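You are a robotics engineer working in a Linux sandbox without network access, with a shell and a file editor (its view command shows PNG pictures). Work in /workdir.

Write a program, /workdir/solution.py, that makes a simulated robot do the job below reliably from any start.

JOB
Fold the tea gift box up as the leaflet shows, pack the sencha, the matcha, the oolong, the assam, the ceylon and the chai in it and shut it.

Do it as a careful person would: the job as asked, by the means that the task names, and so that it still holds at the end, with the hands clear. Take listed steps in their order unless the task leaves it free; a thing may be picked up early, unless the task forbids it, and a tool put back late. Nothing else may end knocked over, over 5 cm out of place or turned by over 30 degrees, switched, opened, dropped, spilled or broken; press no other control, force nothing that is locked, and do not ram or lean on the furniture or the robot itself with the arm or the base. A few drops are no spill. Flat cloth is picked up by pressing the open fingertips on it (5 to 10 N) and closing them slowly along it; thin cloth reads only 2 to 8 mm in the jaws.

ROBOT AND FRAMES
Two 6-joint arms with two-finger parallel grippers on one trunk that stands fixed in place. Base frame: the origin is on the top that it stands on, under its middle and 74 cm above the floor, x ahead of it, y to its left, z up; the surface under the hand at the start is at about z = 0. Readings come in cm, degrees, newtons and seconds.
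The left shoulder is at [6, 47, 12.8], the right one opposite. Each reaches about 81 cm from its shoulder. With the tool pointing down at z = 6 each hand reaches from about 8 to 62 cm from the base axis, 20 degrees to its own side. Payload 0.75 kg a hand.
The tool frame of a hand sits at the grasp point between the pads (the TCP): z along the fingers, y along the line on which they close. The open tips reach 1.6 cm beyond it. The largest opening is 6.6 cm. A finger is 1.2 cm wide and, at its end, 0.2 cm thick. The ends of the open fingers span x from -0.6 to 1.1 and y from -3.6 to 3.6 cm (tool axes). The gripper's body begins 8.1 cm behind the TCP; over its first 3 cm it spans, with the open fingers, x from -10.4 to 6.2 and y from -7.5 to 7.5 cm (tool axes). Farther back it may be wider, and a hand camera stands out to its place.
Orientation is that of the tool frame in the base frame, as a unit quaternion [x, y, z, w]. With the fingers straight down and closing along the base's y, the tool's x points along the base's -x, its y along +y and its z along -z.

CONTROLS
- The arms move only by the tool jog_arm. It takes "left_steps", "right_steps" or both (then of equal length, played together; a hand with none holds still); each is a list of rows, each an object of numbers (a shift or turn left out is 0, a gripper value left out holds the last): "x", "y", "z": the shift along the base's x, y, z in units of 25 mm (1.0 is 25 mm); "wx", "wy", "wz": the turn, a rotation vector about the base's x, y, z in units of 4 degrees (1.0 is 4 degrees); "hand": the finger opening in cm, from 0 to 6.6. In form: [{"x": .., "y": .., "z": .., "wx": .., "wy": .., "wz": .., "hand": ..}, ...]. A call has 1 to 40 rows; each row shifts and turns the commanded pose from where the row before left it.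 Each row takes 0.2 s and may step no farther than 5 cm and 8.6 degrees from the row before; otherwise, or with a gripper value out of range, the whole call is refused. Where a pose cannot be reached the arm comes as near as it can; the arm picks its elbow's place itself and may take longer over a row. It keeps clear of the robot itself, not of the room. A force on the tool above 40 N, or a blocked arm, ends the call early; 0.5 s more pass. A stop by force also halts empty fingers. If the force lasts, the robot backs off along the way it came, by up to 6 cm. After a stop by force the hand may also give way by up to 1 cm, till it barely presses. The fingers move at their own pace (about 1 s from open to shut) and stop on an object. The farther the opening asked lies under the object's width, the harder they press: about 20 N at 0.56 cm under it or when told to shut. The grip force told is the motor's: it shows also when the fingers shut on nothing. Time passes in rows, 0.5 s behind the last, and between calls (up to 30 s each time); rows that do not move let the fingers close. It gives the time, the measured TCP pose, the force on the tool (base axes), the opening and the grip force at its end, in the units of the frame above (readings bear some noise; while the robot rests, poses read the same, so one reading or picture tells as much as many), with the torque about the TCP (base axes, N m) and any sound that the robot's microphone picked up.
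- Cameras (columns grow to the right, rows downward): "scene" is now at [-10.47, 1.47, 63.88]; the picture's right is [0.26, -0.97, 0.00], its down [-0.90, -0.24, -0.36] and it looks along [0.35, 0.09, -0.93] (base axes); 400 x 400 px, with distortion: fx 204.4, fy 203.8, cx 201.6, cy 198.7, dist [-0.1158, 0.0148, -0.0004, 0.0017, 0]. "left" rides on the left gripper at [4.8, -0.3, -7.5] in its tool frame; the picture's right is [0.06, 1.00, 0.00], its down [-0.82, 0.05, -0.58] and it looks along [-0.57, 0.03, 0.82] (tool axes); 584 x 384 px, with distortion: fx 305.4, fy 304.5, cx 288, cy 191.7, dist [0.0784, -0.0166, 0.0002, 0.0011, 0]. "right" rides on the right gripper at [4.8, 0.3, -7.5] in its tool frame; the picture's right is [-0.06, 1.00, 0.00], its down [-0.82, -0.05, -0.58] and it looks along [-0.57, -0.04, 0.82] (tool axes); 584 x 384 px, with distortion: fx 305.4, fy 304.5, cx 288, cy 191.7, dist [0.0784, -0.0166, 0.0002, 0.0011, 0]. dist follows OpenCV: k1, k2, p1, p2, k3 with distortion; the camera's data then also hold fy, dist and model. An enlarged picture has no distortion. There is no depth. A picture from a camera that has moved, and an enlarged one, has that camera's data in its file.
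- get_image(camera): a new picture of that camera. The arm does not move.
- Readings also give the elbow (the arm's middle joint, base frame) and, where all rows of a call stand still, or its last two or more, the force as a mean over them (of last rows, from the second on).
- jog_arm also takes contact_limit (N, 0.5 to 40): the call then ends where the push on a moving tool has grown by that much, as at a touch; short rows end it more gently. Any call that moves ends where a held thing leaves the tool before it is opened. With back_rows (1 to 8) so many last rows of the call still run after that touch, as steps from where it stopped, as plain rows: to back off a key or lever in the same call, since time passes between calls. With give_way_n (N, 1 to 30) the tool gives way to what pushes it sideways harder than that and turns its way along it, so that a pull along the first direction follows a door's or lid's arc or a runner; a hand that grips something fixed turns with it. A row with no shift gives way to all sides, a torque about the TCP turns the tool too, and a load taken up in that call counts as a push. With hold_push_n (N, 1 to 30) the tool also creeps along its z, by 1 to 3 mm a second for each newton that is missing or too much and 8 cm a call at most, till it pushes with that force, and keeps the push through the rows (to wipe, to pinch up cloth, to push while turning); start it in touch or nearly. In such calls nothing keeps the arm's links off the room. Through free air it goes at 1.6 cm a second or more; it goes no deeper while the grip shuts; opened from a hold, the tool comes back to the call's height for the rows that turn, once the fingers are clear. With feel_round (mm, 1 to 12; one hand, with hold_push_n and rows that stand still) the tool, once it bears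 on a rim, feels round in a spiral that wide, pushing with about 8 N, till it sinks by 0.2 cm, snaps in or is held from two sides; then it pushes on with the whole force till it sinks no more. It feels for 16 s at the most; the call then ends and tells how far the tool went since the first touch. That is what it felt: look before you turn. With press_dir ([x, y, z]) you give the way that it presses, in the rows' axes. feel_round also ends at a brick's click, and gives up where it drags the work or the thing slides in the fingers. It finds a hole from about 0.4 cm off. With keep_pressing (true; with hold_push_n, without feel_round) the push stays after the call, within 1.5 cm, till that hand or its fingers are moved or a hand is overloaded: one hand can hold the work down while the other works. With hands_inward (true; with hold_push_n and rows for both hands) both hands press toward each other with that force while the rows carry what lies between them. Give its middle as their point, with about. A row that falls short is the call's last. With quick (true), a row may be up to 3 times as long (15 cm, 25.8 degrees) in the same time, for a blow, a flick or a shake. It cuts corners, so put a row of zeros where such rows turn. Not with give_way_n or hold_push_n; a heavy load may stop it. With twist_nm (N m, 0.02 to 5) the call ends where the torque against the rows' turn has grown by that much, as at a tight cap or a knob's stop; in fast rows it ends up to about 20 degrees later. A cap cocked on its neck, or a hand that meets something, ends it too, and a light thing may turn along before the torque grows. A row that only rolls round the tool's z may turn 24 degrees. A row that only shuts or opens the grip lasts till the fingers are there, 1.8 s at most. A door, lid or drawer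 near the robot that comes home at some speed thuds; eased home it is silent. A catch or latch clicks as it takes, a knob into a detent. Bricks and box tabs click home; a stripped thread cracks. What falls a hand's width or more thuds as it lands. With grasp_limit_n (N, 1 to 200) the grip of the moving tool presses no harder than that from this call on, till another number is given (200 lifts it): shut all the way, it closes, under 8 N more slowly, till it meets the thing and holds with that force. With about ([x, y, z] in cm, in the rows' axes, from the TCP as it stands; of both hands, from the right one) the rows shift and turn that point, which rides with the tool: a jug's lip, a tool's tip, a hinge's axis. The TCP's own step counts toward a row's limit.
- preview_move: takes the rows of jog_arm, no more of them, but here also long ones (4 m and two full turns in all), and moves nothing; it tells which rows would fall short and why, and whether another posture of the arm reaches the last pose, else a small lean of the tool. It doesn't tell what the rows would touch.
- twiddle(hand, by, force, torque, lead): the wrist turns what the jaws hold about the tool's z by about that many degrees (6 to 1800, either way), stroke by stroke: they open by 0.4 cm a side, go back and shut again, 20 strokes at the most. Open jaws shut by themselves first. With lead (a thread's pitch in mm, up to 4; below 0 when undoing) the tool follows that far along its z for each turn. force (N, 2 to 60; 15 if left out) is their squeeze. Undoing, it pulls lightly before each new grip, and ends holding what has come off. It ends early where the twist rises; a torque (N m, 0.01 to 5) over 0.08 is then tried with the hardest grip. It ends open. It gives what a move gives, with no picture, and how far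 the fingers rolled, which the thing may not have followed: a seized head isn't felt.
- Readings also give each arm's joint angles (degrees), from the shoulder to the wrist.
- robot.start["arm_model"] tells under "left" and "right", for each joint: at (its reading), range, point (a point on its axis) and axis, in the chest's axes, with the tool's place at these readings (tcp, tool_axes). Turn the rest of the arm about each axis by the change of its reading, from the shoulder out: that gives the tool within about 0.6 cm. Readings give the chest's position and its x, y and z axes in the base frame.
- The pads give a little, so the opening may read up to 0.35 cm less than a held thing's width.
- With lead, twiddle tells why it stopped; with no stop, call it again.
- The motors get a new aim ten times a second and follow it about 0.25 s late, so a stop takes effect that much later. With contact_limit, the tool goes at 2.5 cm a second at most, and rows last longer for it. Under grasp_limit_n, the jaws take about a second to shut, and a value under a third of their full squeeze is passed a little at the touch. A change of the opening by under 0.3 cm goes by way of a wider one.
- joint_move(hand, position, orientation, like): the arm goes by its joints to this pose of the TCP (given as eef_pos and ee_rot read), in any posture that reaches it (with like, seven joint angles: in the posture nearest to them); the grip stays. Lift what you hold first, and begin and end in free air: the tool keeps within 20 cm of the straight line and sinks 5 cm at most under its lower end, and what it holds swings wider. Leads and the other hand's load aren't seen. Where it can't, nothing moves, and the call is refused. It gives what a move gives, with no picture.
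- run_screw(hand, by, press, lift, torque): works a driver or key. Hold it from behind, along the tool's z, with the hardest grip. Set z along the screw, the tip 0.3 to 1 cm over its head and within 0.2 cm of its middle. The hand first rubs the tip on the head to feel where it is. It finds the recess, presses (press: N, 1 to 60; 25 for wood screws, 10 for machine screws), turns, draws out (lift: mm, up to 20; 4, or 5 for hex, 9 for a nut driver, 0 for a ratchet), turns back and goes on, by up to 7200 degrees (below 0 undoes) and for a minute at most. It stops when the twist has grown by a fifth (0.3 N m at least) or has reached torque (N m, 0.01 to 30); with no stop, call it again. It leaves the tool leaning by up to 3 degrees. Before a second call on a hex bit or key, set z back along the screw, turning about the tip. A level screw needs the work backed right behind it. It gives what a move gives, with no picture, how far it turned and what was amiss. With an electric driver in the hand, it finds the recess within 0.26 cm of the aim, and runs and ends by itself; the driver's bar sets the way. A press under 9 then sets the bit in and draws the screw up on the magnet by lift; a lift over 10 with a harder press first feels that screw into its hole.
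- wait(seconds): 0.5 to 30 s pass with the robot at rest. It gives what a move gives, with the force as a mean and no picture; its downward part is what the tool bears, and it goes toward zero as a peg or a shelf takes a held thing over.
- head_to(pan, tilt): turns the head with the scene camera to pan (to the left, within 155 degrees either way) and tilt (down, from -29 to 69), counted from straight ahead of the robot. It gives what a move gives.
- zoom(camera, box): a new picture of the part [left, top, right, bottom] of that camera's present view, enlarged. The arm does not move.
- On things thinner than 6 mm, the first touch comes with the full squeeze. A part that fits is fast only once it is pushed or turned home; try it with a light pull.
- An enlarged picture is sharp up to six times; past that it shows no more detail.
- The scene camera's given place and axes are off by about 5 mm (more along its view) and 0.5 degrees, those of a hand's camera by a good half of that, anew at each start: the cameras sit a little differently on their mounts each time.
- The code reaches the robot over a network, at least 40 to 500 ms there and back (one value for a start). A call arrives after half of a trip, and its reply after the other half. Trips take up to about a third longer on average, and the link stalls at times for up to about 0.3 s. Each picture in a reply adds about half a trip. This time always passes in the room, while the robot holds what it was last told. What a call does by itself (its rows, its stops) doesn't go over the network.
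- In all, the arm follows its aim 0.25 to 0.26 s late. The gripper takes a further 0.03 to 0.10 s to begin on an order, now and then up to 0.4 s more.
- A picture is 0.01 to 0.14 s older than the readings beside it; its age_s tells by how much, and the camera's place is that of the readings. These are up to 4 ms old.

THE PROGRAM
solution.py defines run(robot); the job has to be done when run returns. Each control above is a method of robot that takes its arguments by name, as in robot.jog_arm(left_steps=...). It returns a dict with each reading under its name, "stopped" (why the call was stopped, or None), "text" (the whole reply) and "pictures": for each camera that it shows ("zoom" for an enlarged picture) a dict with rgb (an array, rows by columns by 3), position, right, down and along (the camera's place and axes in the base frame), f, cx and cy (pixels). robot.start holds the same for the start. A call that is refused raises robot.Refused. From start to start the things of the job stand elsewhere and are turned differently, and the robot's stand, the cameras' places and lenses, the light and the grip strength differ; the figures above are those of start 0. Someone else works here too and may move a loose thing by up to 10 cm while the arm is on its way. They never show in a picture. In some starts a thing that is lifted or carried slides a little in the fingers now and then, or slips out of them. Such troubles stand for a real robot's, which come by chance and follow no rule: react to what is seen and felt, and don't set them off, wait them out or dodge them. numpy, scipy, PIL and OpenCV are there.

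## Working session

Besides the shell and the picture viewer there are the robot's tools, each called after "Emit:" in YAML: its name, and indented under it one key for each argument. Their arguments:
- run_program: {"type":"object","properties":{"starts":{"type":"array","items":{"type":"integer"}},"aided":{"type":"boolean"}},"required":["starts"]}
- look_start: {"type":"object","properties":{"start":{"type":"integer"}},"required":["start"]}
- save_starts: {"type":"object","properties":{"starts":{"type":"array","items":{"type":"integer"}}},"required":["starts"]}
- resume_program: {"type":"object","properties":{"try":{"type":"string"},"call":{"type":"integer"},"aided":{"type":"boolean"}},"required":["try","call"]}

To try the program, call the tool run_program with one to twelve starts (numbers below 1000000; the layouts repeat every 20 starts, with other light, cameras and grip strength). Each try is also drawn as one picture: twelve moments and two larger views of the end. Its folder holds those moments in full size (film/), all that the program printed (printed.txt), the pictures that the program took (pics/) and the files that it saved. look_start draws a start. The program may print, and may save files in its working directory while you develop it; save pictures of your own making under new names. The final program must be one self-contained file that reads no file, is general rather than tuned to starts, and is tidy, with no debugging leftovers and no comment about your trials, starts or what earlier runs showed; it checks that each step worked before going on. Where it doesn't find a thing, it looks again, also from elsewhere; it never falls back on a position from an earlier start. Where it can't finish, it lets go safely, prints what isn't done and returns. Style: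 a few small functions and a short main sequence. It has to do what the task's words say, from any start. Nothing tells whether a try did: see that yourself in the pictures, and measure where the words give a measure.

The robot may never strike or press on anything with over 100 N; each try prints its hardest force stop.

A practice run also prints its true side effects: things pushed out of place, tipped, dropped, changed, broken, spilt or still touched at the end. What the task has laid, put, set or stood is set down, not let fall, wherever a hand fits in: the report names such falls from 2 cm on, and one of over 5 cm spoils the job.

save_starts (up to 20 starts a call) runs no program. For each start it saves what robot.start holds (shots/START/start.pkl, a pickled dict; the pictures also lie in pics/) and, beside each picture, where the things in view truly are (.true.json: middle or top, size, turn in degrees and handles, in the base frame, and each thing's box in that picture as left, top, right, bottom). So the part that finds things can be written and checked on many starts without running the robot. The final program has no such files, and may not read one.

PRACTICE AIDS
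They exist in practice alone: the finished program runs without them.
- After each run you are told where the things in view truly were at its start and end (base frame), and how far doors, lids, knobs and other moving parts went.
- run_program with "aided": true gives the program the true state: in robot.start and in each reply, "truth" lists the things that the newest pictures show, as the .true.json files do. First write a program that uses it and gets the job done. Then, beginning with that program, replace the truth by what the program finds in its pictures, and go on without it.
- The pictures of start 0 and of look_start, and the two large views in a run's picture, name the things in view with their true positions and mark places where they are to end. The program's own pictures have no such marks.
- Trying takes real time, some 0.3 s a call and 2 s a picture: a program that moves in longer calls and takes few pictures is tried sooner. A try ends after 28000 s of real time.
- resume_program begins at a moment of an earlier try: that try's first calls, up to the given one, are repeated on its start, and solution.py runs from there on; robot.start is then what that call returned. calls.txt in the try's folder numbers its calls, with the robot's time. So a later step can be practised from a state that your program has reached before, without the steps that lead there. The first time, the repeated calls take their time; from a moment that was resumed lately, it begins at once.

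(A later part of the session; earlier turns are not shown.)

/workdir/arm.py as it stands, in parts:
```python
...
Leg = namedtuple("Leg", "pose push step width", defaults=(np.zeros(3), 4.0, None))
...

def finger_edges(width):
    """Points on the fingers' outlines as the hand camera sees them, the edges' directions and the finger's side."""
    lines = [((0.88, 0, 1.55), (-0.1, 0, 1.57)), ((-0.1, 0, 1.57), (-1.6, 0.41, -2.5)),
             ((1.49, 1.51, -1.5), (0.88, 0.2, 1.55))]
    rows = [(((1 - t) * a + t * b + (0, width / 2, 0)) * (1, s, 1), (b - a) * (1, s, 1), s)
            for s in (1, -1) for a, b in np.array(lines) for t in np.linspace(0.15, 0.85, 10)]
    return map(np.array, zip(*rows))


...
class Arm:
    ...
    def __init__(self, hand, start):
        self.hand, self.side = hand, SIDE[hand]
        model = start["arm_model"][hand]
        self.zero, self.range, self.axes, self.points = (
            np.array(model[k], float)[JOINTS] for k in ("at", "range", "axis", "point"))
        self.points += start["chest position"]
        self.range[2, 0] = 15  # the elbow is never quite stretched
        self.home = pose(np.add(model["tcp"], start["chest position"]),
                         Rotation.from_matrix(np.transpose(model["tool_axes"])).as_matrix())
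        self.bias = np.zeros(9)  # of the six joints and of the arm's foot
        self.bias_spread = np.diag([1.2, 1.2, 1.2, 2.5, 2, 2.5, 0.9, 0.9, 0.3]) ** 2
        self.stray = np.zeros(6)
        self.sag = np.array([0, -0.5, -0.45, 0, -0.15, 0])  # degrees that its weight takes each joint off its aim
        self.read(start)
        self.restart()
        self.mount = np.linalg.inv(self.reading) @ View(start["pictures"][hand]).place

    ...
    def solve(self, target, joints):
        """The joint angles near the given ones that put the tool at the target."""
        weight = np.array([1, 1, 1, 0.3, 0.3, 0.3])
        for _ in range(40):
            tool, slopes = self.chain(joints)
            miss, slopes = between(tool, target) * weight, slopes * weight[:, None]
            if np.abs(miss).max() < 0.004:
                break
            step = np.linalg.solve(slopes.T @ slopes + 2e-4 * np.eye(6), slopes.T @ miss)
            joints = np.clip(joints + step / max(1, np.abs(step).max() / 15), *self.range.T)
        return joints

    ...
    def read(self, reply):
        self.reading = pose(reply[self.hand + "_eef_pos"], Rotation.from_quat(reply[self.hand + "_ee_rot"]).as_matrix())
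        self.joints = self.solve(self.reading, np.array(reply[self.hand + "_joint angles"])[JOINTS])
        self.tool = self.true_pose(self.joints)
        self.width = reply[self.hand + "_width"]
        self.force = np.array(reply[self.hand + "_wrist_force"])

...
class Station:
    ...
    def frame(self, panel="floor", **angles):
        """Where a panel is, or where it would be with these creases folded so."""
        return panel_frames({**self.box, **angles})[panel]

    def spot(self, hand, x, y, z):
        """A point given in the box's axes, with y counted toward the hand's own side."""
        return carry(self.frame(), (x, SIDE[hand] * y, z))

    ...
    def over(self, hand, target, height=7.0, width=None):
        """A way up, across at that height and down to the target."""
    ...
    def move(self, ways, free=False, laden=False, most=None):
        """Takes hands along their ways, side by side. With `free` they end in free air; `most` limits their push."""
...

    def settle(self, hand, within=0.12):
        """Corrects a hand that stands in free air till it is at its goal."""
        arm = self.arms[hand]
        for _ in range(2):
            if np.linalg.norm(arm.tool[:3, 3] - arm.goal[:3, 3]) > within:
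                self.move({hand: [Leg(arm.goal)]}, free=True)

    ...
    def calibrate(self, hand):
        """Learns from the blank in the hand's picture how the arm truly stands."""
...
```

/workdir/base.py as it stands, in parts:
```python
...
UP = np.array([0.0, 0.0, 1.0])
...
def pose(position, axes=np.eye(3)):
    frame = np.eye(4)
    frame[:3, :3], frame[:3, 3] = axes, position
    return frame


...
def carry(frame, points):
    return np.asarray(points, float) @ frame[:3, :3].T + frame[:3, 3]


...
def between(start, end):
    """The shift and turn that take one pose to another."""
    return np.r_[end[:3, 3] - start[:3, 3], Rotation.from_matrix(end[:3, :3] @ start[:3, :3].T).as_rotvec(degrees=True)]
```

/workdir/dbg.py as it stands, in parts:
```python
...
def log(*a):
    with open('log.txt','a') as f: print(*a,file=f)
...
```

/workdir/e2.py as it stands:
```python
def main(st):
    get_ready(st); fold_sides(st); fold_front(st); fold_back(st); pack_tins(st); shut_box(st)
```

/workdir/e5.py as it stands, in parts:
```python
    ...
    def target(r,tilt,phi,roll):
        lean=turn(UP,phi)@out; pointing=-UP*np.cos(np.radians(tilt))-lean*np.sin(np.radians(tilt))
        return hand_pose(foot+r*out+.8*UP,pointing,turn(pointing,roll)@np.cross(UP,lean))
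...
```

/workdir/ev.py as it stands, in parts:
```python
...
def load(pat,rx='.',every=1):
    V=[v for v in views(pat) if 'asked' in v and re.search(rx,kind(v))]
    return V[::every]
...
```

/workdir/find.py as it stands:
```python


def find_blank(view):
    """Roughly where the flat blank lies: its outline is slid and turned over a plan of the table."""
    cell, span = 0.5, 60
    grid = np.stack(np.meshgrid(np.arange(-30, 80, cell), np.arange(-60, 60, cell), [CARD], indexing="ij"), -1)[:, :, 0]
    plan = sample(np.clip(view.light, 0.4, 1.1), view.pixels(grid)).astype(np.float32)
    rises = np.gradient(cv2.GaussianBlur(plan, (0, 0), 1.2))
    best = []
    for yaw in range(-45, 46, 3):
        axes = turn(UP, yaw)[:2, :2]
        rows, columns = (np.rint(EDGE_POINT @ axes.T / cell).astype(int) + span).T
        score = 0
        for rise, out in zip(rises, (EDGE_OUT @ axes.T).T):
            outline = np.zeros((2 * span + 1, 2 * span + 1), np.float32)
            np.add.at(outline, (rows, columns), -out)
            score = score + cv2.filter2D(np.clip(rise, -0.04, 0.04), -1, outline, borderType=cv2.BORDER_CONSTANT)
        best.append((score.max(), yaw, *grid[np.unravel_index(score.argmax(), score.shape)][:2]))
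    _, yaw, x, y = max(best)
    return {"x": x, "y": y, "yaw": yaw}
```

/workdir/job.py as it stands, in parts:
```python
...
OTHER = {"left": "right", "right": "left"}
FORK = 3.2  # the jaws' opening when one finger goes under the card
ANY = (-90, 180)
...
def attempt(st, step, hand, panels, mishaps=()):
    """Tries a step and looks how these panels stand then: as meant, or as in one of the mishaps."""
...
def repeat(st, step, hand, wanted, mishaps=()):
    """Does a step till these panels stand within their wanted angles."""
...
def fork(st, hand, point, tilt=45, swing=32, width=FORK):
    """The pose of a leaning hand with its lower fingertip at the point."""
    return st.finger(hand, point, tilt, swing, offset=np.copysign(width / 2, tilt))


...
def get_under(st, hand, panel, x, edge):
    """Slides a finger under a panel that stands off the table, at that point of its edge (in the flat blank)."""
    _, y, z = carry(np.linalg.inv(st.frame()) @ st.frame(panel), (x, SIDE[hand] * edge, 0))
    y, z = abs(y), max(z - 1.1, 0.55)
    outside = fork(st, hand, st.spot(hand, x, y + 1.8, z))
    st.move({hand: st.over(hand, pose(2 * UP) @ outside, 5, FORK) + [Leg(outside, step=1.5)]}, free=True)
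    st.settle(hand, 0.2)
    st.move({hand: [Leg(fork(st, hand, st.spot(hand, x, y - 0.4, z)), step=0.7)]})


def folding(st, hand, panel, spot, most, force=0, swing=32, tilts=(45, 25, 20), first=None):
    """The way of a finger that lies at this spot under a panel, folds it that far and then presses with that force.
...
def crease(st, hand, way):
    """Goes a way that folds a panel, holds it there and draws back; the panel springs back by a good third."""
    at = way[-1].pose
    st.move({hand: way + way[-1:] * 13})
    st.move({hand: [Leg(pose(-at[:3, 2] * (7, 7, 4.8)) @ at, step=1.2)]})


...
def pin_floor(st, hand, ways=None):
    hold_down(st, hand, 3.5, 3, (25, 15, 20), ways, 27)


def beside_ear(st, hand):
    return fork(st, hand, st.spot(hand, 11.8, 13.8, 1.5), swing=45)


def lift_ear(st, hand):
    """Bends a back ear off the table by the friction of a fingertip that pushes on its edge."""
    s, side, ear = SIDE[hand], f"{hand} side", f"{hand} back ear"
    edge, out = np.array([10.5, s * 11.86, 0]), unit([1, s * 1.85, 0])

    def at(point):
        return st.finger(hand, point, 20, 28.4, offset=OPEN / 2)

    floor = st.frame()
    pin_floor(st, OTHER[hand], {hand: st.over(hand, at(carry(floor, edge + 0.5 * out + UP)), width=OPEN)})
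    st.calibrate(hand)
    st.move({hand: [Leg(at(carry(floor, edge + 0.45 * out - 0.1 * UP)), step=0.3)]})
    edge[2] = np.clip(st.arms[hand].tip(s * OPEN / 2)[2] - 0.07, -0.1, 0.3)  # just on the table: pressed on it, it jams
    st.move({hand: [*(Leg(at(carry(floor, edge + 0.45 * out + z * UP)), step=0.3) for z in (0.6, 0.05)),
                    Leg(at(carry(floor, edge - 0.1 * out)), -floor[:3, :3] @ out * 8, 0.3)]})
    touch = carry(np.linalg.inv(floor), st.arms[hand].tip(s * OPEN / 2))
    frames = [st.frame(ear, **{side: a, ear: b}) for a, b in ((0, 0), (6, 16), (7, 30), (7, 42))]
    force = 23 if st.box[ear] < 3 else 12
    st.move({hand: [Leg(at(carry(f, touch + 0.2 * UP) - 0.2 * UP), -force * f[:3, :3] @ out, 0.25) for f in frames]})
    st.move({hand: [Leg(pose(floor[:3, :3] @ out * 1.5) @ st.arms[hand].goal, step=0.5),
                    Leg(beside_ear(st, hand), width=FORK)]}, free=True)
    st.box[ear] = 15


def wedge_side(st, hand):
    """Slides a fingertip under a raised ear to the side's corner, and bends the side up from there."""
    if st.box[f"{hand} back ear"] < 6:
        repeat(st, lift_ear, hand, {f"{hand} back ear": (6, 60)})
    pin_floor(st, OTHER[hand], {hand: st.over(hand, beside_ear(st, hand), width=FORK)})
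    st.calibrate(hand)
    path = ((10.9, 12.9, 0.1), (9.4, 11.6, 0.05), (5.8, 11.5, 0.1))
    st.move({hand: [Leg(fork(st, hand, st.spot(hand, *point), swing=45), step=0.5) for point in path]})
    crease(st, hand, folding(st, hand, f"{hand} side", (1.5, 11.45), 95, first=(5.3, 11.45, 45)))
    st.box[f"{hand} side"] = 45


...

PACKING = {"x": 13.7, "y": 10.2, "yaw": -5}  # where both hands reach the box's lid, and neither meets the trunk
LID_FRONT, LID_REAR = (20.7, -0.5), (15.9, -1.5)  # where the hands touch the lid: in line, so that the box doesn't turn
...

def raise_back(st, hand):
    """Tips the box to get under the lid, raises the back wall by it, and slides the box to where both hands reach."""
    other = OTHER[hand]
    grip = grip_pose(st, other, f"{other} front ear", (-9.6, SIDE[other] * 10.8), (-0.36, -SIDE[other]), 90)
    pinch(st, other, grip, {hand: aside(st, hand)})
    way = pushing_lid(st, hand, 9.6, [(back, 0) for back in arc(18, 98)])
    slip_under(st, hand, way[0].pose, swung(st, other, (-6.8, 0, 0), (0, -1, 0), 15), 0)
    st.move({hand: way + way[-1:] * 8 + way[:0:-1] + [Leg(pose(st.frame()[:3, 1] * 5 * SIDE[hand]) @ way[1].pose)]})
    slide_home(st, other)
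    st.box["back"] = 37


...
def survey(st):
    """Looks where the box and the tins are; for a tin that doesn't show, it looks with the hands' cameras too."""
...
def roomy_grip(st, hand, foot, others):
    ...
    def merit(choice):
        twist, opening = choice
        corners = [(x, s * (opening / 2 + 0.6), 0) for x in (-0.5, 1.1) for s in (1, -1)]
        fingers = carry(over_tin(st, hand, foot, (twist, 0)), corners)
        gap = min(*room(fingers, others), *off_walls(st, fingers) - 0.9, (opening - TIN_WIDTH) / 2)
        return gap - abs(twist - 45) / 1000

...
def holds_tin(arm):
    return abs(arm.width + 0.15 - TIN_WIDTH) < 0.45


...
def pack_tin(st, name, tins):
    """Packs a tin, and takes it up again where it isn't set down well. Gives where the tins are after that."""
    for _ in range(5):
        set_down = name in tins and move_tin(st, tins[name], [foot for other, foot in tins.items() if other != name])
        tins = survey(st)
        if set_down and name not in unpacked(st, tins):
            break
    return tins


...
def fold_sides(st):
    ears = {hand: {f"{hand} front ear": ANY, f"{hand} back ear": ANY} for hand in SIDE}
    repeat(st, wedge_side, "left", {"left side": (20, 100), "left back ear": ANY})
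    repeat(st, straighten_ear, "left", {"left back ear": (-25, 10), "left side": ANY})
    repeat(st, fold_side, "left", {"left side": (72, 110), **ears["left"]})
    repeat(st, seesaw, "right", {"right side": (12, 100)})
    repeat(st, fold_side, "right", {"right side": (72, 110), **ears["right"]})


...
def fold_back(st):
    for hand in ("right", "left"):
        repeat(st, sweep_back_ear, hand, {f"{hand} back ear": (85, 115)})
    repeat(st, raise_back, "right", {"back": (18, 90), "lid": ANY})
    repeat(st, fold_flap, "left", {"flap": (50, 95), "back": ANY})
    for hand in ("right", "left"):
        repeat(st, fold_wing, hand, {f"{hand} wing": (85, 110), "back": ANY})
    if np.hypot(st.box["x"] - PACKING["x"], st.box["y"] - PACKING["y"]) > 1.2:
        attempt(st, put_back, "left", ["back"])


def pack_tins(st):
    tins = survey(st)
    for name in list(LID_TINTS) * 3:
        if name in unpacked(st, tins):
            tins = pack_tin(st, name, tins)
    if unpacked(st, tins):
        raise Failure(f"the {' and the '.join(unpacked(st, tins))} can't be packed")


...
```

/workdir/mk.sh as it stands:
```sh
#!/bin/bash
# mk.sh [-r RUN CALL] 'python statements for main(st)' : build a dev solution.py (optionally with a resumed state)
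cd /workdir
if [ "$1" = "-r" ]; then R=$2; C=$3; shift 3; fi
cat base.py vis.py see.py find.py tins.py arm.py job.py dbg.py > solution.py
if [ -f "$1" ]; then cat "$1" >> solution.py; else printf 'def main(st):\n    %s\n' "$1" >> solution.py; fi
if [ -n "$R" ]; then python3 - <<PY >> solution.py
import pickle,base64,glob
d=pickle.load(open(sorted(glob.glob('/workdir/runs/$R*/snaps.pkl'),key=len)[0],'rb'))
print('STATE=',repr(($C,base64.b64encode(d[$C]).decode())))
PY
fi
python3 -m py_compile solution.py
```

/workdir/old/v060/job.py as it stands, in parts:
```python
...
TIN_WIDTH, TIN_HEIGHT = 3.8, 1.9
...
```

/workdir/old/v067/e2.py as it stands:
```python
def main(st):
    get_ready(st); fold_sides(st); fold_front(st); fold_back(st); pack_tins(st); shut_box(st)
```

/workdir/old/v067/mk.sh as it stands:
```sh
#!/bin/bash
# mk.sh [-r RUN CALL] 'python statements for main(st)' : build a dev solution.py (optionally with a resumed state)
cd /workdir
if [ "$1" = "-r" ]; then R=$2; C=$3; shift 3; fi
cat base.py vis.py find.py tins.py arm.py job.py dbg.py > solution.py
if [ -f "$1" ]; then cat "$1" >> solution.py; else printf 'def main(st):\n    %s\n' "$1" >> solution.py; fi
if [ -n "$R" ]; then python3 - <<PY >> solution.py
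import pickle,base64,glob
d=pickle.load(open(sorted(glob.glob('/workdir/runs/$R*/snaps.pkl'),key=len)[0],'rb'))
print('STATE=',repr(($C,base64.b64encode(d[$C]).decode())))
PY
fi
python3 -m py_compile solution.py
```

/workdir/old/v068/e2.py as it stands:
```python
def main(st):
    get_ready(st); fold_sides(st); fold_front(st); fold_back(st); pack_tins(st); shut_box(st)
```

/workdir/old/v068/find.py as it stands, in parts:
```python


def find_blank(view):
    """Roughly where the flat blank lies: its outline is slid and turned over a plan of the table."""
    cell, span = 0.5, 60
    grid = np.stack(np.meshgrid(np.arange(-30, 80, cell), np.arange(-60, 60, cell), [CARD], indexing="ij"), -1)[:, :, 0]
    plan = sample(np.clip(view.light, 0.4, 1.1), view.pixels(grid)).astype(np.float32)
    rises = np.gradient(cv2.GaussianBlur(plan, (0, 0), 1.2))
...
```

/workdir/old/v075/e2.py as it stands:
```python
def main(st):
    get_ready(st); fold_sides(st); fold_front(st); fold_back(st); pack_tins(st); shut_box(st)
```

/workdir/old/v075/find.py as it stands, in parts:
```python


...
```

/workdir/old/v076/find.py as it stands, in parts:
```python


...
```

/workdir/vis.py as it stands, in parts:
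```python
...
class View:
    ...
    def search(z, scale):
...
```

```bash
cd /workdir && cp job.py old/job_v090.py && cp arm.py old/arm_v090.py && python3 - <<'E'
import re
def sub(f,a,b):
    s=open(f).read(); assert s.count(a)==1,(f,a,s.count(a)); open(f,'w').write(s.replace(a,b))
sub('arm.py','self.range[2, 0] = 15  # the elbow is never quite stretched','self.range[2, 0] = 25  # the elbow is never quite stretched')
sub('arm.py','''        """The joint angles near the given ones that put the tool at the target."""
''','''        """The joint angles near the given ones that put the tool at the target, or as near it as they can."""
''')
sub('arm.py','''            step = np.linalg.solve(slopes.T @ slopes + 2e-4 * np.eye(6), slopes.T @ miss)
            joints = np.clip(joints + step / max(1, np.abs(step).max() / 15), *self.range.T)
''','''            step = damped_step(slopes, miss)
            at_end = np.where(step < 0, joints <= self.range[:, 0], joints >= self.range[:, 1])
            step = damped_step(slopes * ~at_end, miss)
            joints = np.clip(joints + step / max(1, np.abs(step).max() / 15), *self.range.T)
''')
sub('arm.py','''def finger_edges(width):''','''def damped_step(slopes, miss):
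    return np.linalg.solve(slopes.T @ slopes + 2e-4 * np.eye(6), slopes.T @ miss)


def finger_edges(width):''')
sub('job.py','''    frames = [st.frame(ear, **{side: a, ear: b}) for a, b in ((0, 0), (6, 16), (7, 30), (7, 42))]
    force = 23 if st.box[ear] < 3 else 12
''','''    force, most = (23, 42) if st.box[ear] < 1.8 else (12, 28)  # a crease that has given once is much weaker
    frames = [st.frame(ear, **{side: a, ear: b}) for a, b in ((0, 0), (6, 16), (7, min(most, 30)), (7, most))]
''')
sub('job.py','''def wedge_side(st, hand):
    """Slides a fingertip under a raised ear to the side's corner, and bends the side up from there."""
    if st.box[f"{hand} back ear"] < 6:
        repeat(st, lift_ear, hand, {f"{hand} back ear": (6, 60)})
    pin_floor(st, OTHER[hand], {hand: st.over(hand, beside_ear(st, hand), width=FORK)})
    st.calibrate(hand)
    path = ((10.9, 12.9, 0.1), (9.4, 11.6, 0.05), (5.8, 11.5, 0.1))
    st.move({hand: [Leg(fork(st, hand, st.spot(hand, *point), swing=45), step=0.5) for point in path]})
    crease(st, hand, folding(st, hand, f"{hand} side", (1.5, 11.45), 95, first=(5.3, 11.45, 45)))
    st.box[f"{hand} side"] = 45
''','''def wedge_under_ear(st, hand):
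    """Slides a fingertip under a raised back ear to the side's corner."""
    if st.box[f"{hand} back ear"] < 6:
        repeat(st, lift_ear, hand, {f"{hand} back ear": (6, 60)})
    pin_floor(st, OTHER[hand], {hand: st.over(hand, beside_ear(st, hand), width=FORK)})
    st.calibrate(hand)
    path = ((10.9, 12.9, 0.1), (9.4, 11.6, 0.05), (5.8, 11.5, 0.1))
    st.move({hand: [Leg(fork(st, hand, st.spot(hand, *point), swing=45), step=0.5) for point in path]})


def wedge_side(st, hand):
    """Gets a fingertip under the first side, by way of its ear if it lies flat, and bends it up."""
    side = f"{hand} side"
    flat = st.box[side] < 15
    if flat:
        wedge_under_ear(st, hand)
    else:
        pin_floor(st, OTHER[hand])
        get_under(st, hand, side, 1.5, 12.5)
    crease(st, hand, folding(st, hand, side, (1.5, 11.45), 95, first=(5.3, 11.45, 45) if flat else None))
    st.box[side] = 45
''')
sub('job.py','{"left side": (20, 100), "left back ear": ANY}','{"left side": (33, 100), "left back ear": ANY}')
sub('job.py','PACKING = {"x": 13.7, "y": 10.2, "yaw": -5}','PACKING = {"x": 13.7, "y": 9.9, "yaw": -5}')
sub('job.py','''    if np.hypot(st.box["x"] - PACKING["x"], st.box["y"] - PACKING["y"]) > 1.2:
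        attempt(st, put_back, "left", ["back"])
''','''    keep_in_place(st, 1.1)
''')
sub('job.py','''def raise_back(st, hand):''','''def keep_in_place(st, leeway):
    """Puts the box back to its place for packing if a corner of it has strayed by more than that."""
    corners = [(x, y, 0) for x in (-3, 3) for y in (-3, 3)]
    if np.linalg.norm(carry(st.frame(), corners) - carry(st.frame(**PACKING), corners), axis=1).max() > leeway:
        attempt(st, put_back, "left", ["back"])


def raise_back(st, hand):''')
sub('job.py','''        corners = [(x, s * (opening / 2 + 0.6), 0) for x in (-0.5, 1.1) for s in (1, -1)]
''','''        corners = [(x, s * y, 0) for x in (-0.5, 1.1) for s in (1, -1) for y in (opening / 2 + 0.6, TIN_WIDTH / 2)]
''')
sub('job.py','''    return abs(arm.width + 0.15 - TIN_WIDTH) < 0.45
''','''    return TIN_WIDTH - 0.6 < arm.width < TIN_WIDTH + 0.02  # the pads give; any wider, and there is card in the jaws too
''')
sub('job.py','''        st.settle(hand, 0.2)
        st.move({hand: [Leg(pose(0.6 * UP) @ down, step=1)''','''        st.settle(hand, 0.2, laden=True)
        st.move({hand: [Leg(pose(0.6 * UP) @ down, step=1)''')
sub('arm.py','def settle(self, hand, within=0.12):','def settle(self, hand, within=0.12, laden=False):')
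sub('arm.py','self.move({hand: [Leg(arm.goal)]}, free=True)','self.move({hand: [Leg(arm.goal)]}, free=True, laden=laden)')
E
cat > /tmp/drift.py <<'E'
import pickle,glob,re
for r in sorted(glob.glob('runs/090_start*')+glob.glob('runs/086_start*')+glob.glob('runs/077_start*')):
    d=pickle.load(open(r+'/snaps.pkl','rb')); L=open(r+'/log.txt').read(); out=[]
    for tag in('fold_flap','put_back','pack_tin','shut_lid'):
        m=re.search(r'== %s.* #(\d+)'%tag,L)
        if m:
            n=max(k for k in d if k<=int(m[1])); b=pickle.loads(d[n])[0]['box']; out.append(f"{tag[:6]} {b['x']:.1f},{b['y']:.1f},{b['yaw']:.0f}")
    print(r[5:],' | '.join(out), 'n_shut',L.count('== shut_lid'))
E
python3 /tmp/drift.py; sed -n 1,60p fake.py
```

```text
077_start112 fold_f 14.2,10.7,-5 n_shut 0
077_start113 fold_f 14.0,10.3,-6 | pack_t 13.1,9.4,-4 | shut_l 12.9,8.9,-4 n_shut 1
077_start114 fold_f 13.6,10.3,-6 | pack_t 12.6,8.8,-4 | shut_l 12.5,8.5,-4 n_shut 1
077_start115 fold_f 13.6,10.5,-6 | pack_t 12.9,10.2,-5 n_shut 0
077_start116 fold_f 13.5,10.3,-6 | pack_t 12.4,8.6,-3 | shut_l 12.1,8.5,-2 n_shut 1
077_start117 fold_f 14.0,10.8,-5 | pack_t 13.4,9.6,-4 | shut_l 13.3,10.2,-2 n_shut 1
077_start118 fold_f 13.7,10.3,-6 | pack_t 13.0,9.2,-4 | shut_l 12.7,9.6,-3 n_shut 1
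077_start119 fold_f 13.8,10.6,-6 | pack_t 13.1,9.3,-3 | shut_l 13.0,9.4,-4 n_shut 1
077_start120 fold_f 13.7,10.6,-6 | pack_t 13.2,10.0,-6 | shut_l 13.0,10.1,-6 n_shut 1
077_start121 fold_f 13.5,10.2,-6 | pack_t 12.9,9.1,-4 | shut_l 12.7,9.3,-4 n_shut 1
077_start131 fold_f 14.1,10.6,-6 | pack_t 13.6,9.8,-5 | shut_l 13.4,9.3,-6 n_shut 1
077_start135 fold_f 13.6,10.4,-6 | pack_t 12.6,9.2,-6 | shut_l 12.5,8.6,-5 n_shut 1
086_start142 fold_f 13.6,10.2,-6 | pack_t 12.6,8.4,-4 | shut_l 12.3,7.7,-4 n_shut 1
086_start143 fold_f 14.0,10.5,-6 n_shut 0
086_start144 fold_f 14.2,10.6,-6 | pack_t 13.4,9.6,-4 | shut_l 13.0,10.4,-3 n_shut 1
086_start145 fold_f 13.7,10.4,-5 | pack_t 12.8,9.4,-4 | shut_l 12.7,9.2,-4 n_shut 1
086_start146 fold_f 14.0,10.1,-6 n_shut 0
086_start147 fold_f 13.5,10.6,-6 | pack_t 13.0,10.0,-5 | shut_l 12.4,9.6,-4 n_shut 1
086_start148 fold_f 13.6,10.3,-6 | pack_t 13.0,8.8,-4 | shut_l 12.6,7.8,-4 n_shut 1
086_start149 fold_f 14.3,10.6,-4 | pack_t 13.9,9.3,-5 | shut_l 13.5,9.3,-4 n_shut 1
086_start150  n_shut 0
086_start151 fold_f 14.0,10.4,-5 | pack_t 13.0,9.3,-4 | shut_l 12.8,9.2,-4 n_shut 1
086_start152 fold_f 14.0,10.4,-6 | pack_t 13.7,9.7,-5 | shut_l 13.6,9.6,-5 n_shut 1
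086_start153 fold_f 14.1,10.5,-5 | pack_t 13.3,9.7,-4 | shut_l 13.1,9.3,-4 n_shut 1
090_start160 fold_f 13.6,11.0,-6 | pack_t 13.5,10.2,-5 | shut_l 13.3,10.0,-4 n_shut 1
090_start161 fold_f 13.7,10.9,-6 | pack_t 13.7,10.4,-7 | shut_l 13.5,10.1,-8 n_shut 1
090_start162 fold_f 13.7,10.7,-6 | pack_t 13.4,9.4,-3 | shut_l 12.9,8.4,-4 n_shut 1
090_start163 fold_f 13.8,10.3,-6 | pack_t 13.9,10.4,-8 | shut_l 13.3,10.4,-7 n_shut 1
090_start164 fold_f 13.8,10.8,-6 | put_ba 13.3,9.0,-1 | pack_t 13.4,10.2,-4 | shut_l 21.5,9.6,-93 n_shut 5
090_start165 fold_f 13.7,10.2,-6 | pack_t 13.6,9.7,-7 | shut_l 13.3,9.5,-8 n_shut 1
090_start166 fold_f 13.9,10.5,-6 | pack_t 13.5,9.1,-3 | shut_l 13.1,9.2,-3 n_shut 1
090_start167 fold_f 13.5,10.5,-5 | pack_t 13.3,9.7,-6 | shut_l 13.1,8.6,-4 n_shut 1
090_start168  n_shut 0
090_start169 fold_f 13.8,10.8,-6 | pack_t 13.4,9.7,-4 | shut_l 13.3,9.6,-4 n_shut 1
090_start170 fold_f 13.6,10.5,-6 | put_ba 12.6,9.2,-3 | pack_t 13.3,10.2,-6 | shut_l 12.7,9.8,-5 n_shut 1
090_start171 fold_f 13.6,10.3,-6 | pack_t 12.5,10.3,-7 | shut_l 13.0,7.7,-9 n_shut 1
"""kinematic stand-in for the robot with clearance checks: fake.py START... (uses solution.py)"""
import pickle,numpy as np,sys,os,json,inspect
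from scipy.spatial.transform import Rotation
from scipy.spatial import cKDTree
class Refused(Exception): pass
def blk(x,y,z,n=(3,3,3)): return np.stack(np.meshgrid(*[np.linspace(*r,k) for r,k in zip((x,y,z),n)]),-1).reshape(-1,3)
def cloud(w):
    P=[]
    for s in (1,-1):
        for t in np.linspace(0,1,8):
            z=1.56-7.2*t; P.append(blk((-.1-2.3*t,.88+1.2*t),(w/2+.7*t,w/2+.2+3.05*t),(z,z),(2,2,1))*[1,s,1])
        P.append(blk((-1.5,2),(w/2+.7,w/2+4.2),(-6.5,-8.1),(2,2,2))*[1,s,1])
    P+=[blk((-2.5,3.2),(-4,4),(-8.1,-11),(3,5,2)),blk((-1.8,2.2),(-7.5,7.5),(-8.1,-10.9),(5,13,4)),blk((-10.4,-3),(-2.2,2.2),(-8.1,-12.5),(4,3,3)),blk((3,6.2),(-2,2),(-7.5,-10),(2,3,2)),blk((-2.8,2.8),(-2.8,2.8),(-12,-21),(2,2,5))]
    return np.vstack(P)
class Fake:
    Refused=Refused
    def __init__(s,S,n=1):
        s.S=S; s.start=pickle.load(open(f'/workdir/shots/{n}/start.pkl','rb')); T=json.load(open(f'/workdir/shots/{n}/pics/000_scene.true.json'))['things']
        s.box=S.true_state(T); s.tins={t['name']:np.array(t['centre']) for t in T if t['name'] in('sencha','matcha','oolong','assam','ceylon','chai')}
        s.F0=np.linalg.inv(S.panel_frames(s.box)['floor'])
        s.r=dict(s.start); s.r['text']=''; s.r['heard']='click, click'; s.arms={h:S.Arm(h,s.start) for h in S.SIDE}; s.t=0; s.held=None; s.trail=[]; s.warn={}; s.all={}
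    def note(s,k,v,lim):
        if v<lim: s.warn[k]=min(v,s.warn.get(k,1e9))
    def set(s,h,T):
        a=s.arms[h]; q=a.solve(T,a.joints); A=a.chain(q)[0]; e=s.S.between(A,T)
        s.note(h+' UNREACHED',-np.abs(e).max(),-.1); s.note(h+' jump',-np.abs(q-a.joints).max(),-22)
        s.note(h+' q5',q[4],18); s.note(h+' limit',np.minimum(q-a.range[:,0],a.range[:,1]-q).min(),8)
        a.aim=T; a.joints=q; s.r[h+'_eef_pos']=list(A[:3,3]); s.r[h+'_ee_rot']=list(Rotation.from_matrix(A[:3,:3]).as_quat()); s.r[h+'_joint angles']=list(np.insert(q,2,0))
    def check(s,goals):
        C={}
        for h in s.arms:
            T=goals[h]; w=s.r[h+'_width']; L=cloud(w); C[h]=P=s.S.carry(T,L)
            s.note(h+' table',P[(L[:,2]<-1)&(P[:,0]>-3),2].min(initial=9),.6)
            for k,c in s.tins.items():
                if k==getattr(s,'held',None): continue
                if s.t>60 and c[1]>20: c=np.array([c[0],max(c[1],29.5-.25*c[0])])
                s.note(h+' '+k,np.maximum(np.linalg.norm(P[:,:2]-c[:2],axis=1)-1.9,P[:,2]-1.9).min(),.2)
            B=s.S.carry(s.F0,P); m=(np.abs(B[:,1])<21)&(B[:,2]<27); s.note(h+' leaflet',((26.5-B[m,0])*.81+B[m,2]*.59).min(initial=9),1.5)
            W=s.S.carry(s.F0@T,(0,0,-21)); s.note(h+' WRIST-leaflet',(26.5-W[0])*.81+W[2]*.59+max(0,abs(W[1])-21),9)
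            t=np.clip(P[:,2]/60,0,1); s.note(h+' pole',(np.hypot(P[:,0]+14*t,P[:,1])-np.where(P[:,2]<3,4.5,2.5)).min(),3.5)
        d,i=cKDTree(C['left']).query(C['right']); j=d.argmin(); s.note('hands',d[j],2.2)
        if s.warn.get('hands')==d[j]:
            B=np.linalg.inv(s.st.frame()); f=lambda v:','.join(f'{x:.1f}' for x in v)
            s.where=f" [L part {f(cloud(s.r['left_width'])[i[j]])} at {f(s.S.carry(B,C['left'][i[j]]))} tip {f(s.S.carry(B@goals['left'],s.S.TIP))} | R part {f(cloud(s.r['right_width'])[j])} at {f(s.S.carry(B,C['right'][j]))} tip {f(s.S.carry(B@goals['right'],s.S.TIP))}]"
    def reply(s):
        s.r['time_s']=round(s.t,1)
        if s.warn:
            fr=[f for f in inspect.stack() if f.filename.endswith('solution.py') and f.function not in('move','call','<lambda>','settle')]
            key='<'.join(f'{f.function}:{f.lineno}' for f in fr[:2] if f.function not in('main','run','g'))
            print(' ',key,' '.join(f'{k} {v:.1f};' for k,v in s.warn.items()),s.where if 'hands' in s.warn else ''); s.warn={}
        return dict(s.r)
    def jog_arm(s,left_steps=None,right_steps=None,**k):
        n=len(left_steps or right_steps); assert n<=40
        for i in range(n):
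            for h,rows in (('left',left_steps),('right',right_steps)):
                if not rows: continue
                row=rows[i]; assert len(rows)==n
                v=np.array([row.get(k,0) for k in ('x','y','z','wx','wy','wz')])*[2.5,2.5,2.5,4,4,4]
                assert np.linalg.norm(v[:3])<=5 and np.linalg.norm(v[3:])<=8.6
                a=s.arms[h]; s.set(h,s.S.nudge(v,a.aim[:3,3])@a.aim)
```

```bash
cd /workdir && python3 - <<'E'
def sub(f,a,b):
    s=open(f).read(); assert s.count(a)==1,(f,a,s.count(a)); open(f,'w').write(s.replace(a,b))
sub('job.py','"y": 9.9, "yaw": -5}','"y": 10.0, "yaw": -5}')
sub('job.py','''    keep_in_place(st, 1.1)
''','')
sub('job.py','''def pack_tins(st):
    tins = survey(st)
''','''def pack_tins(st):
    keep_in_place(st, 1.5)
    tins = survey(st)
''')
sub('job.py','''    for _ in range(5):
        attempt(st, press_lid if''','''    keep_in_place(st, 2.2)
    for _ in range(5):
        attempt(st, press_lid if''')
sub('job.py','''    """Puts the box back to its place for packing if a corner of it has strayed by more than that."""
    corners = [(x, y, 0) for x in (-3, 3) for y in (-3, 3)]
    if np.linalg.norm(carry(st.frame(), corners) - carry(st.frame(**PACKING), corners), axis=1).max() > leeway:
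''','''    """Puts the box back to its place for packing if it has strayed by more than that."""
    if np.linalg.norm(between(st.frame(), st.frame(**PACKING)) / (1, 1, 1, 6, 6, 6)) > leeway:
''')
E
grep -n "def between" -A6 base.py; ./mk.sh e2.py; time python3 fake.py 4 2>&1 | cut -c1-200 | tail -40
```

```text
48:def between(start, end):
49-    """The shift and turn that take one pose to another."""
50-    return np.r_[end[:3, 3] - start[:3, 3], Rotation.from_matrix(end[:3, :3] @ start[:3, :3].T).as_rotvec(degrees=True)]
51-
52-
start 4
  crease:905<fold_side:1005 hands 2.0;  [L part -2.4,-4.8,-5.6 at 1.5,0.9,11.2 tip 0.2,4.1,2.7 | R part 0.2,7.5,-8.1 at 2.3,-0.5,12.2 tip 3.5,-3.0,0.3]
  crease:906<fold_side:1005 hands 2.0;  [L part -2.4,-4.8,-5.6 at 1.8,1.4,12.1 tip 0.5,4.5,3.6 | R part 0.2,7.5,-8.1 at 2.3,-0.5,12.2 tip 3.5,-3.0,0.3]
  crease:905<fold_side:1005 hands 2.0;  [L part 0.2,-7.5,-8.1 at 2.3,0.5,12.2 tip 3.5,3.0,0.3 | R part -2.4,4.8,-5.6 at 1.5,-0.9,11.2 tip 0.2,-4.1,2.7]
  crease:906<fold_side:1005 hands 2.0;  [L part 0.2,-7.5,-8.1 at 2.3,0.5,12.2 tip 3.5,3.0,0.3 | R part -2.4,4.8,-5.6 at 1.8,-1.4,12.1 tip 0.5,-4.5,3.6]
  fold_front_ear:1052 right pole 3.2; 
  sweep_back_ear:1065 hands 1.7;  [L part -1.8,-7.5,-9.0 at -0.8,-0.4,12.9 tip -3.0,2.6,0.3 | R part 2.2,7.5,-8.1 at 0.0,-1.7,13.6 tip 4.3,-5.4,2.6]
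  sweep_back_ear:1065 hands 1.7;  [L part 2.2,-7.5,-8.1 at 0.0,1.6,13.6 tip 4.3,5.4,2.6 | R part -1.8,7.5,-9.0 at -0.8,0.4,12.9 tip -3.0,-2.6,0.3]
  pick_tin:1459 right pole 3.3; 
  pick_tin:1465 right pole 2.9; 
  pick_tin:1466 right pole 2.9; 
  set_tin_down:1476 right pole 3.1; 
  set_tin_down:1477 right jump -23.9; right limit 1.2; 
  set_tin_down:1480 right limit 4.7; 
  set_tin_down:1484 right limit 1.1; 
  park:766<survey:1363 right limit 0.9; right jump -26.1; 
  bring_lid_over:1275<back_the_box:1288 left jump -25.5; right leaflet 1.0; 
  bring_lid_over:1279<back_the_box:1288 right leaflet 1.0; 
  bring_lid_over:1280<back_the_box:1288 right leaflet 1.0; 
  tuck_flap:1314<shut_lid:1326 left pole 2.7; 
time 620 []
real	0m14.013s
user	0m13.835s
sys	0m0.230s
```

```bash
cd /workdir; ./mk.sh -r 090_start168 31 'fold_sides(st)'
```

```text
(no output)
```

Emit:
resume_program:
  try: "090_start168"
  call: 31
  aided: true

```text
start 168: the program ran to its end; ended at 144 s after 42 calls; force stops 1, the hardest at 40 N; side effects: tea box is still touched; picture: runs/091_start168/film.png
truly, at the start (base frame, cm): tea gift box middle [17.1, 5.5, 0.2], turned -86.0 degrees; sencha middle [2.6, 26.2, 1.0], turned -108.0 degrees; tea gift box inside top [17.2, 5.5, 0.3], turned -86.0 degrees; matcha middle [3.7, -11.7, 1.0], turned -113.0 degrees; oolong middle [10.8, 28.7, 1.0], turned -96.0 degrees; assam middle [14.5, -12.0, 1.0], turned -71.0 degrees; ceylon middle [19.0, 29.8, 1.0], turned -54.0 degrees; chai middle [21.1, -15.9, 1.0], turned -88.0 degrees; orange t-shirt middle [41.0, 52.3, 2.2], its own corners (two of the hem, then the upper outer ends) [[38.7, 57.3, 0.3], [41.6, 51.9, 0.2], [34.8, 49.1, 0.1], [52.5, 56.7, 0.2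]], the middle of its top edge [44.5, 47.8, 0.2], 22% lying open; tea gift box left back ear middle [25.1, 16.5, 0.2], turned to 0.0 degrees (shut 90.0, open 0.0); tea gift box left lid wing middle [33.9, 16.2, 0.2], turned to 0.0 degrees (shut 90.0, open 0.0); tea gift box left side middle [16.3, 15.9, 0.2], turned to -0.0 degrees (shut 90.0, open 0.0); tea gift box left front ear middle [7.1, 15.2, 0.2], turned to -0.0 degrees (shut 90.0, open 0.0); tea gift box back wall middle [26.0, 6.2, 0.2], turned to 0.0 degrees (shut 90.0, open 0.0); tea gift box lid middle [34.3, 6.8, 0.2], turned to 0.0 degrees (shut 90.0, open 0.0); box leaflet middle [53.1, 8.2, 13.4], turned -86.0 degrees
truly, at the end (base frame, cm): tea gift box middle [14.0, 16.7, 0.1], turned -105.0 degrees; sencha middle [2.6, 30.2, 1.0], turned -91.0 degrees; tea gift box inside top [14.2, 16.6, 0.3], turned -105.0 degrees; matcha middle [3.7, -11.7, 1.0], turned -113.0 degrees; oolong middle [10.8, 29.0, 1.0], turned -96.0 degrees; assam middle [14.5, -12.0, 1.0], turned -71.0 degrees; ceylon middle [19.0, 29.8, 1.0], turned -54.0 degrees; chai middle [21.1, -15.9, 1.0], turned -88.0 degrees; tea gift box back wall middle [22.7, 14.4, 0.2], turned to 0.2 degrees (shut 90.0, open 0.0); tea gift box left side middle [16.3, 25.1, 2.3], turned to 75.5 degrees (shut 90.0, open 0.0); tea gift box left back ear middle [24.9, 23.0, 2.3], turned to -4.1 degrees (shut 90.0, open 0.0); tea gift box right side middle [11.8, 8.3, 2.4], turned to 76.8 degrees (shut 90.0, open 0.0); tea gift box right back ear middle [20.3, 6.0, 2.3], turned to -0.6 degrees (shut 90.0, open 0.0); tea gift box front wall middle [5.4, 19.0, 0.2], turned to 0.2 degrees (shut 90.0, open 0.0); tea gift box lid middle [30.8, 12.2,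 0.2], turned to 0.0 degrees (shut 90.0, open 0.0); tea gift box left front ear middle [7.6, 27.8, 2.2], turned to -6.7 degrees (shut 90.0, open 0.0)
truly, parts that move: tea gift box left back ear turns from 90 (shut) to 0 (open) degrees: 0 at the start, -25 to 35 on the way, -4.1 at the end; tea gift box left lid wing turns from 90 (shut) to 0 (open) degrees: 0 at the start, 0 to 0 on the way, -0 at the end; tea gift box left side turns from 90 (shut) to 0 (open) degrees: -0 at the start, -0 to 145.1 on the way, 75.5 at the end; tea gift box left front ear turns from 90 (shut) to 0 (open) degrees: -0 at the start, -24.7 to -0 on the way, -6.7 at the end; tea gift box back wall turns from 90 (shut) to 0 (open) degrees: 0 at the start, 0 to 12.7 on the way, 0.2 at the end; tea gift box lid turns from 90 (shut) to 0 (open) degrees: 0 at the start, -0.2 to 0.1 on the way, 0 at the end; tea gift box right side turns from 90 (shut) to 0 (open) degrees: -0 at the start, -0 to 138.4 on the way, 76.8 at the end; tea gift box right front ear turns from 90 (shut) to 0 (open) degrees: -0 at the start, -8.2 to 0.5 on the way, -0.6 at the end
```

```bash
cd /workdir && grep -c . runs/091_start168/log.txt; grep "look\|STOP\|==" runs/091_start168/log.txt | cut -c1-120; ./mk.sh -r 090_start161 21 'repeat(st, wedge_side, "left", {"left side": (33, 100), "left back ear": ANY})'
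```

```text
50
== wedge_side left #31
#39 look  | off yaw=-1 LBE=6 | unseen 
== straighten_ear left #39
#43 look  | off yaw=-1 LS=-2 | unseen 
== fold_side left #43
#44 look  | off yaw=-1 LS=-2 | unseen 
#50 look  | off yaw=-1 LS=-2 | unseen LFE=-8
== seesaw right #50
#54 look  | off y=-0.2 yaw=-1 | unseen 
#59 look  | off RS=2 | unseen 
#62 look  | off  | unseen 
== fold_side right #62
#65 look  | off  | unseen 
#73 look  | off  | unseen 
```

Emit:
resume_program:
  try: "090_start161"
  call: 21
  aided: true

```text
start 161: the program ran to its end; ended at 60 s after 13 calls; force stops 0; side effects: tea box is still touched; picture: runs/092_start161/film.png
truly, at the start (base frame, cm): tea gift box middle [16.7, 9.0, 0.2], turned -87.0 degrees; sencha middle [6.4, 29.3, 1.0], turned -135.0 degrees; tea gift box inside top [16.9, 9.0, 0.3], turned -87.0 degrees; matcha middle [4.8, -11.7, 1.0], turned -106.0 degrees; oolong middle [15.0, 28.7, 1.0], turned -110.0 degrees; assam middle [11.3, -13.6, 1.0], turned -99.0 degrees; ceylon middle [24.8, 28.7, 1.0], turned -88.0 degrees; chai middle [21.3, -14.9, 1.0], turned -101.0 degrees; tea gift box right back ear middle [26.1, -0.9, 0.2], turned to 0.0 degrees (shut 90.0, open 0.0); tea gift box right lid wing middle [34.8, 0.6, 0.2], turned to 0.0 degrees (shut 90.0, open 0.0); orange t-shirt middle [41.0, 52.3, 2.2], its own corners (two of the hem, then the upper outer ends) [[38.7, 57.3, 0.3], [41.6, 51.9, 0.2], [34.8, 49.1, 0.1], [52.5, 56.7, 0.2]], the middle of its top edge [44.5, 47.8, 0.2], 22% lying open; tea gift box back wall middle [25.6, 9.5, 0.2], turned to 0.0 degrees (shut 90.0, open 0.0); tea gift box lid middle [34.0, 9.9, 0.2], turned to 0.0 degrees (shut 90.0, open 0.0); tea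 gift box right side middle [17.3, -1.4, 0.2], turned to -0.0 degrees (shut 90.0, open 0.0); tea gift box lid flap middle [41.9, 10.4, 0.2], turned to -0.1 degrees (shut 90.0, open 0.0); box leaflet middle [52.8, 10.9, 13.4], turned -87.0 degrees
truly, at the end (base frame, cm): tea gift box middle [16.1, 8.7, 0.1], turned -84.0 degrees; sencha middle [6.4, 29.3, 1.0], turned -135.0 degrees; tea gift box inside top [16.3, 8.7, 0.3], turned -84.0 degrees; matcha middle [4.8, -11.7, 1.0], turned -106.0 degrees; oolong middle [15.0, 28.7, 1.0], turned -110.0 degrees; assam middle [11.3, -13.6, 1.0], turned -99.0 degrees; ceylon middle [24.8, 28.7, 1.0], turned -88.0 degrees; chai middle [21.3, -14.9, 1.0], turned -101.0 degrees; tea gift box back wall middle [25.0, 9.6, 0.2], turned to 0.3 degrees (shut 90.0, open 0.0); tea gift box right side middle [17.2, -1.7, 0.2], turned to 0.2 degrees (shut 90.0, open 0.0); tea gift box right back ear middle [26.0, -0.7, 0.2], turned to 0.2 degrees (shut 90.0, open 0.0); tea gift box left back ear middle [23.8, 18.5, 2.5], turned to 22.8 degrees (shut 90.0, open 0.0); tea gift box left side middle [15.1, 18.3, 1.8], turned to 47.4 degrees (shut 90.0, open 0.0); tea gift box front wall middle [7.2, 7.8, 0.2], turned to 0.1 degrees (shut 90.0, open 0.0); tea gift box right front ear middle [8.0, -2.6, 0.2], turned to -0.0 degrees (shut 90.0, open 0.0); tea gift box lid middle [33.4, 10.5, 0.2], turned to -0.2 degrees (shut 90.0, open 0.0)
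truly, parts that move: tea gift box right back ear turns from 90 (shut) to 0 (open) degrees: 0 at the start, 0 to 0.2 on the way, 0.2 at the end; tea gift box right lid wing turns from 90 (shut) to 0 (open) degrees: 0 at the start, 0 to 0 on the way, 0 at the end; tea gift box back wall turns from 90 (shut) to 0 (open) degrees: 0 at the start, 0 to 0.3 on the way, 0.3 at the end; tea gift box lid turns from 90 (shut) to 0 (open) degrees: 0 at the start, -0.2 to 0 on the way, -0.2 at the end; tea gift box right side turns from 90 (shut) to 0 (open) degrees: -0 at the start, -0 to 0.2 on the way, 0.2 at the end; tea gift box lid flap turns from 90 (shut) to 0 (open) degrees: -0.1 at the start, -0.1 to -0.1 on the way, -0.1 at the end; tea gift box left side turns from 90 (shut) to 0 (open) degrees: -0 at the start, -0 to 88.5 on the way, 47.4 at the end; tea gift box left front ear turns from 90 (shut) to 0 (open) degrees: -0 at the start, -0 to -0 on the way, -0 at the end
```

```bash
cd /workdir && cat runs/092_start161/log.txt | cut -c1-150
```

```text
== wedge_side left #21
== lift_ear left #21
#22 35s  l 9.1,9.6,2.1 e -0.2,0.0,-0.1 F 0,-0,2 | x=16.6 y=8.9 yaw=3 LBE=4
#23 cal left shift -0.1,0.1,-0.0,-0.1,-0.0,-0.0 stray -0.1,0.1,-0.0,-0.0,-0.0,0.1
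#24 37s  l 9.1,9.6,1.0 e -0.2,0.1,0.0 F 1,2,10 | 
#25 39s  l 8.9,9.0,1.1 e -0.0,-0.1,0.0 F -1,14,7 | 
#26 43s  l 7.6,8.4,3.2 e -0.9,-0.3,-0.2 F 2,3,-4 | LBE=50 LS=5
#27 45s  l 11.1,13.0,2.7 e 0.1,0.0,0.1 F -5,3,1 w3.2 | LBE=22 LS=2
#28 look BAD  | off LBE=-10 | unseen 
#29 47s  l 11.1,12.9,2.7 e 0.1,-0.1,0.1 F -4,2,1 w3.2 | 
#30 cal left shift -0.0,0.0,-0.0,0.2,0.0,-0.3 stray -0.0,0.0,-0.0,0.0,0.0,-0.1
#31 52s  l 5.9,10.8,1.2 e 0.9,0.1,-0.0 F 9,-2,-4 w3.2 | LBE=34 LS=4
#32 58s  l 1.3,7.3,4.0 e 0.5,0.2,-0.2 F 0,8,-2 w3.3 | x=16.1 y=8.7 yaw=6 LS=88 LBE=23
#33 59s  l 2.4,9.8,8.6 e -0.0,0.1,0.1 F -0,1,-5 w3.2 | LS=47
#34 look  | off LBE=-8 | unseen 
DONE
```

```bash
cd /workdir; ./mk.sh e2.py && cp solution.py old/dev_v093.py
```

```text
(no output)
```

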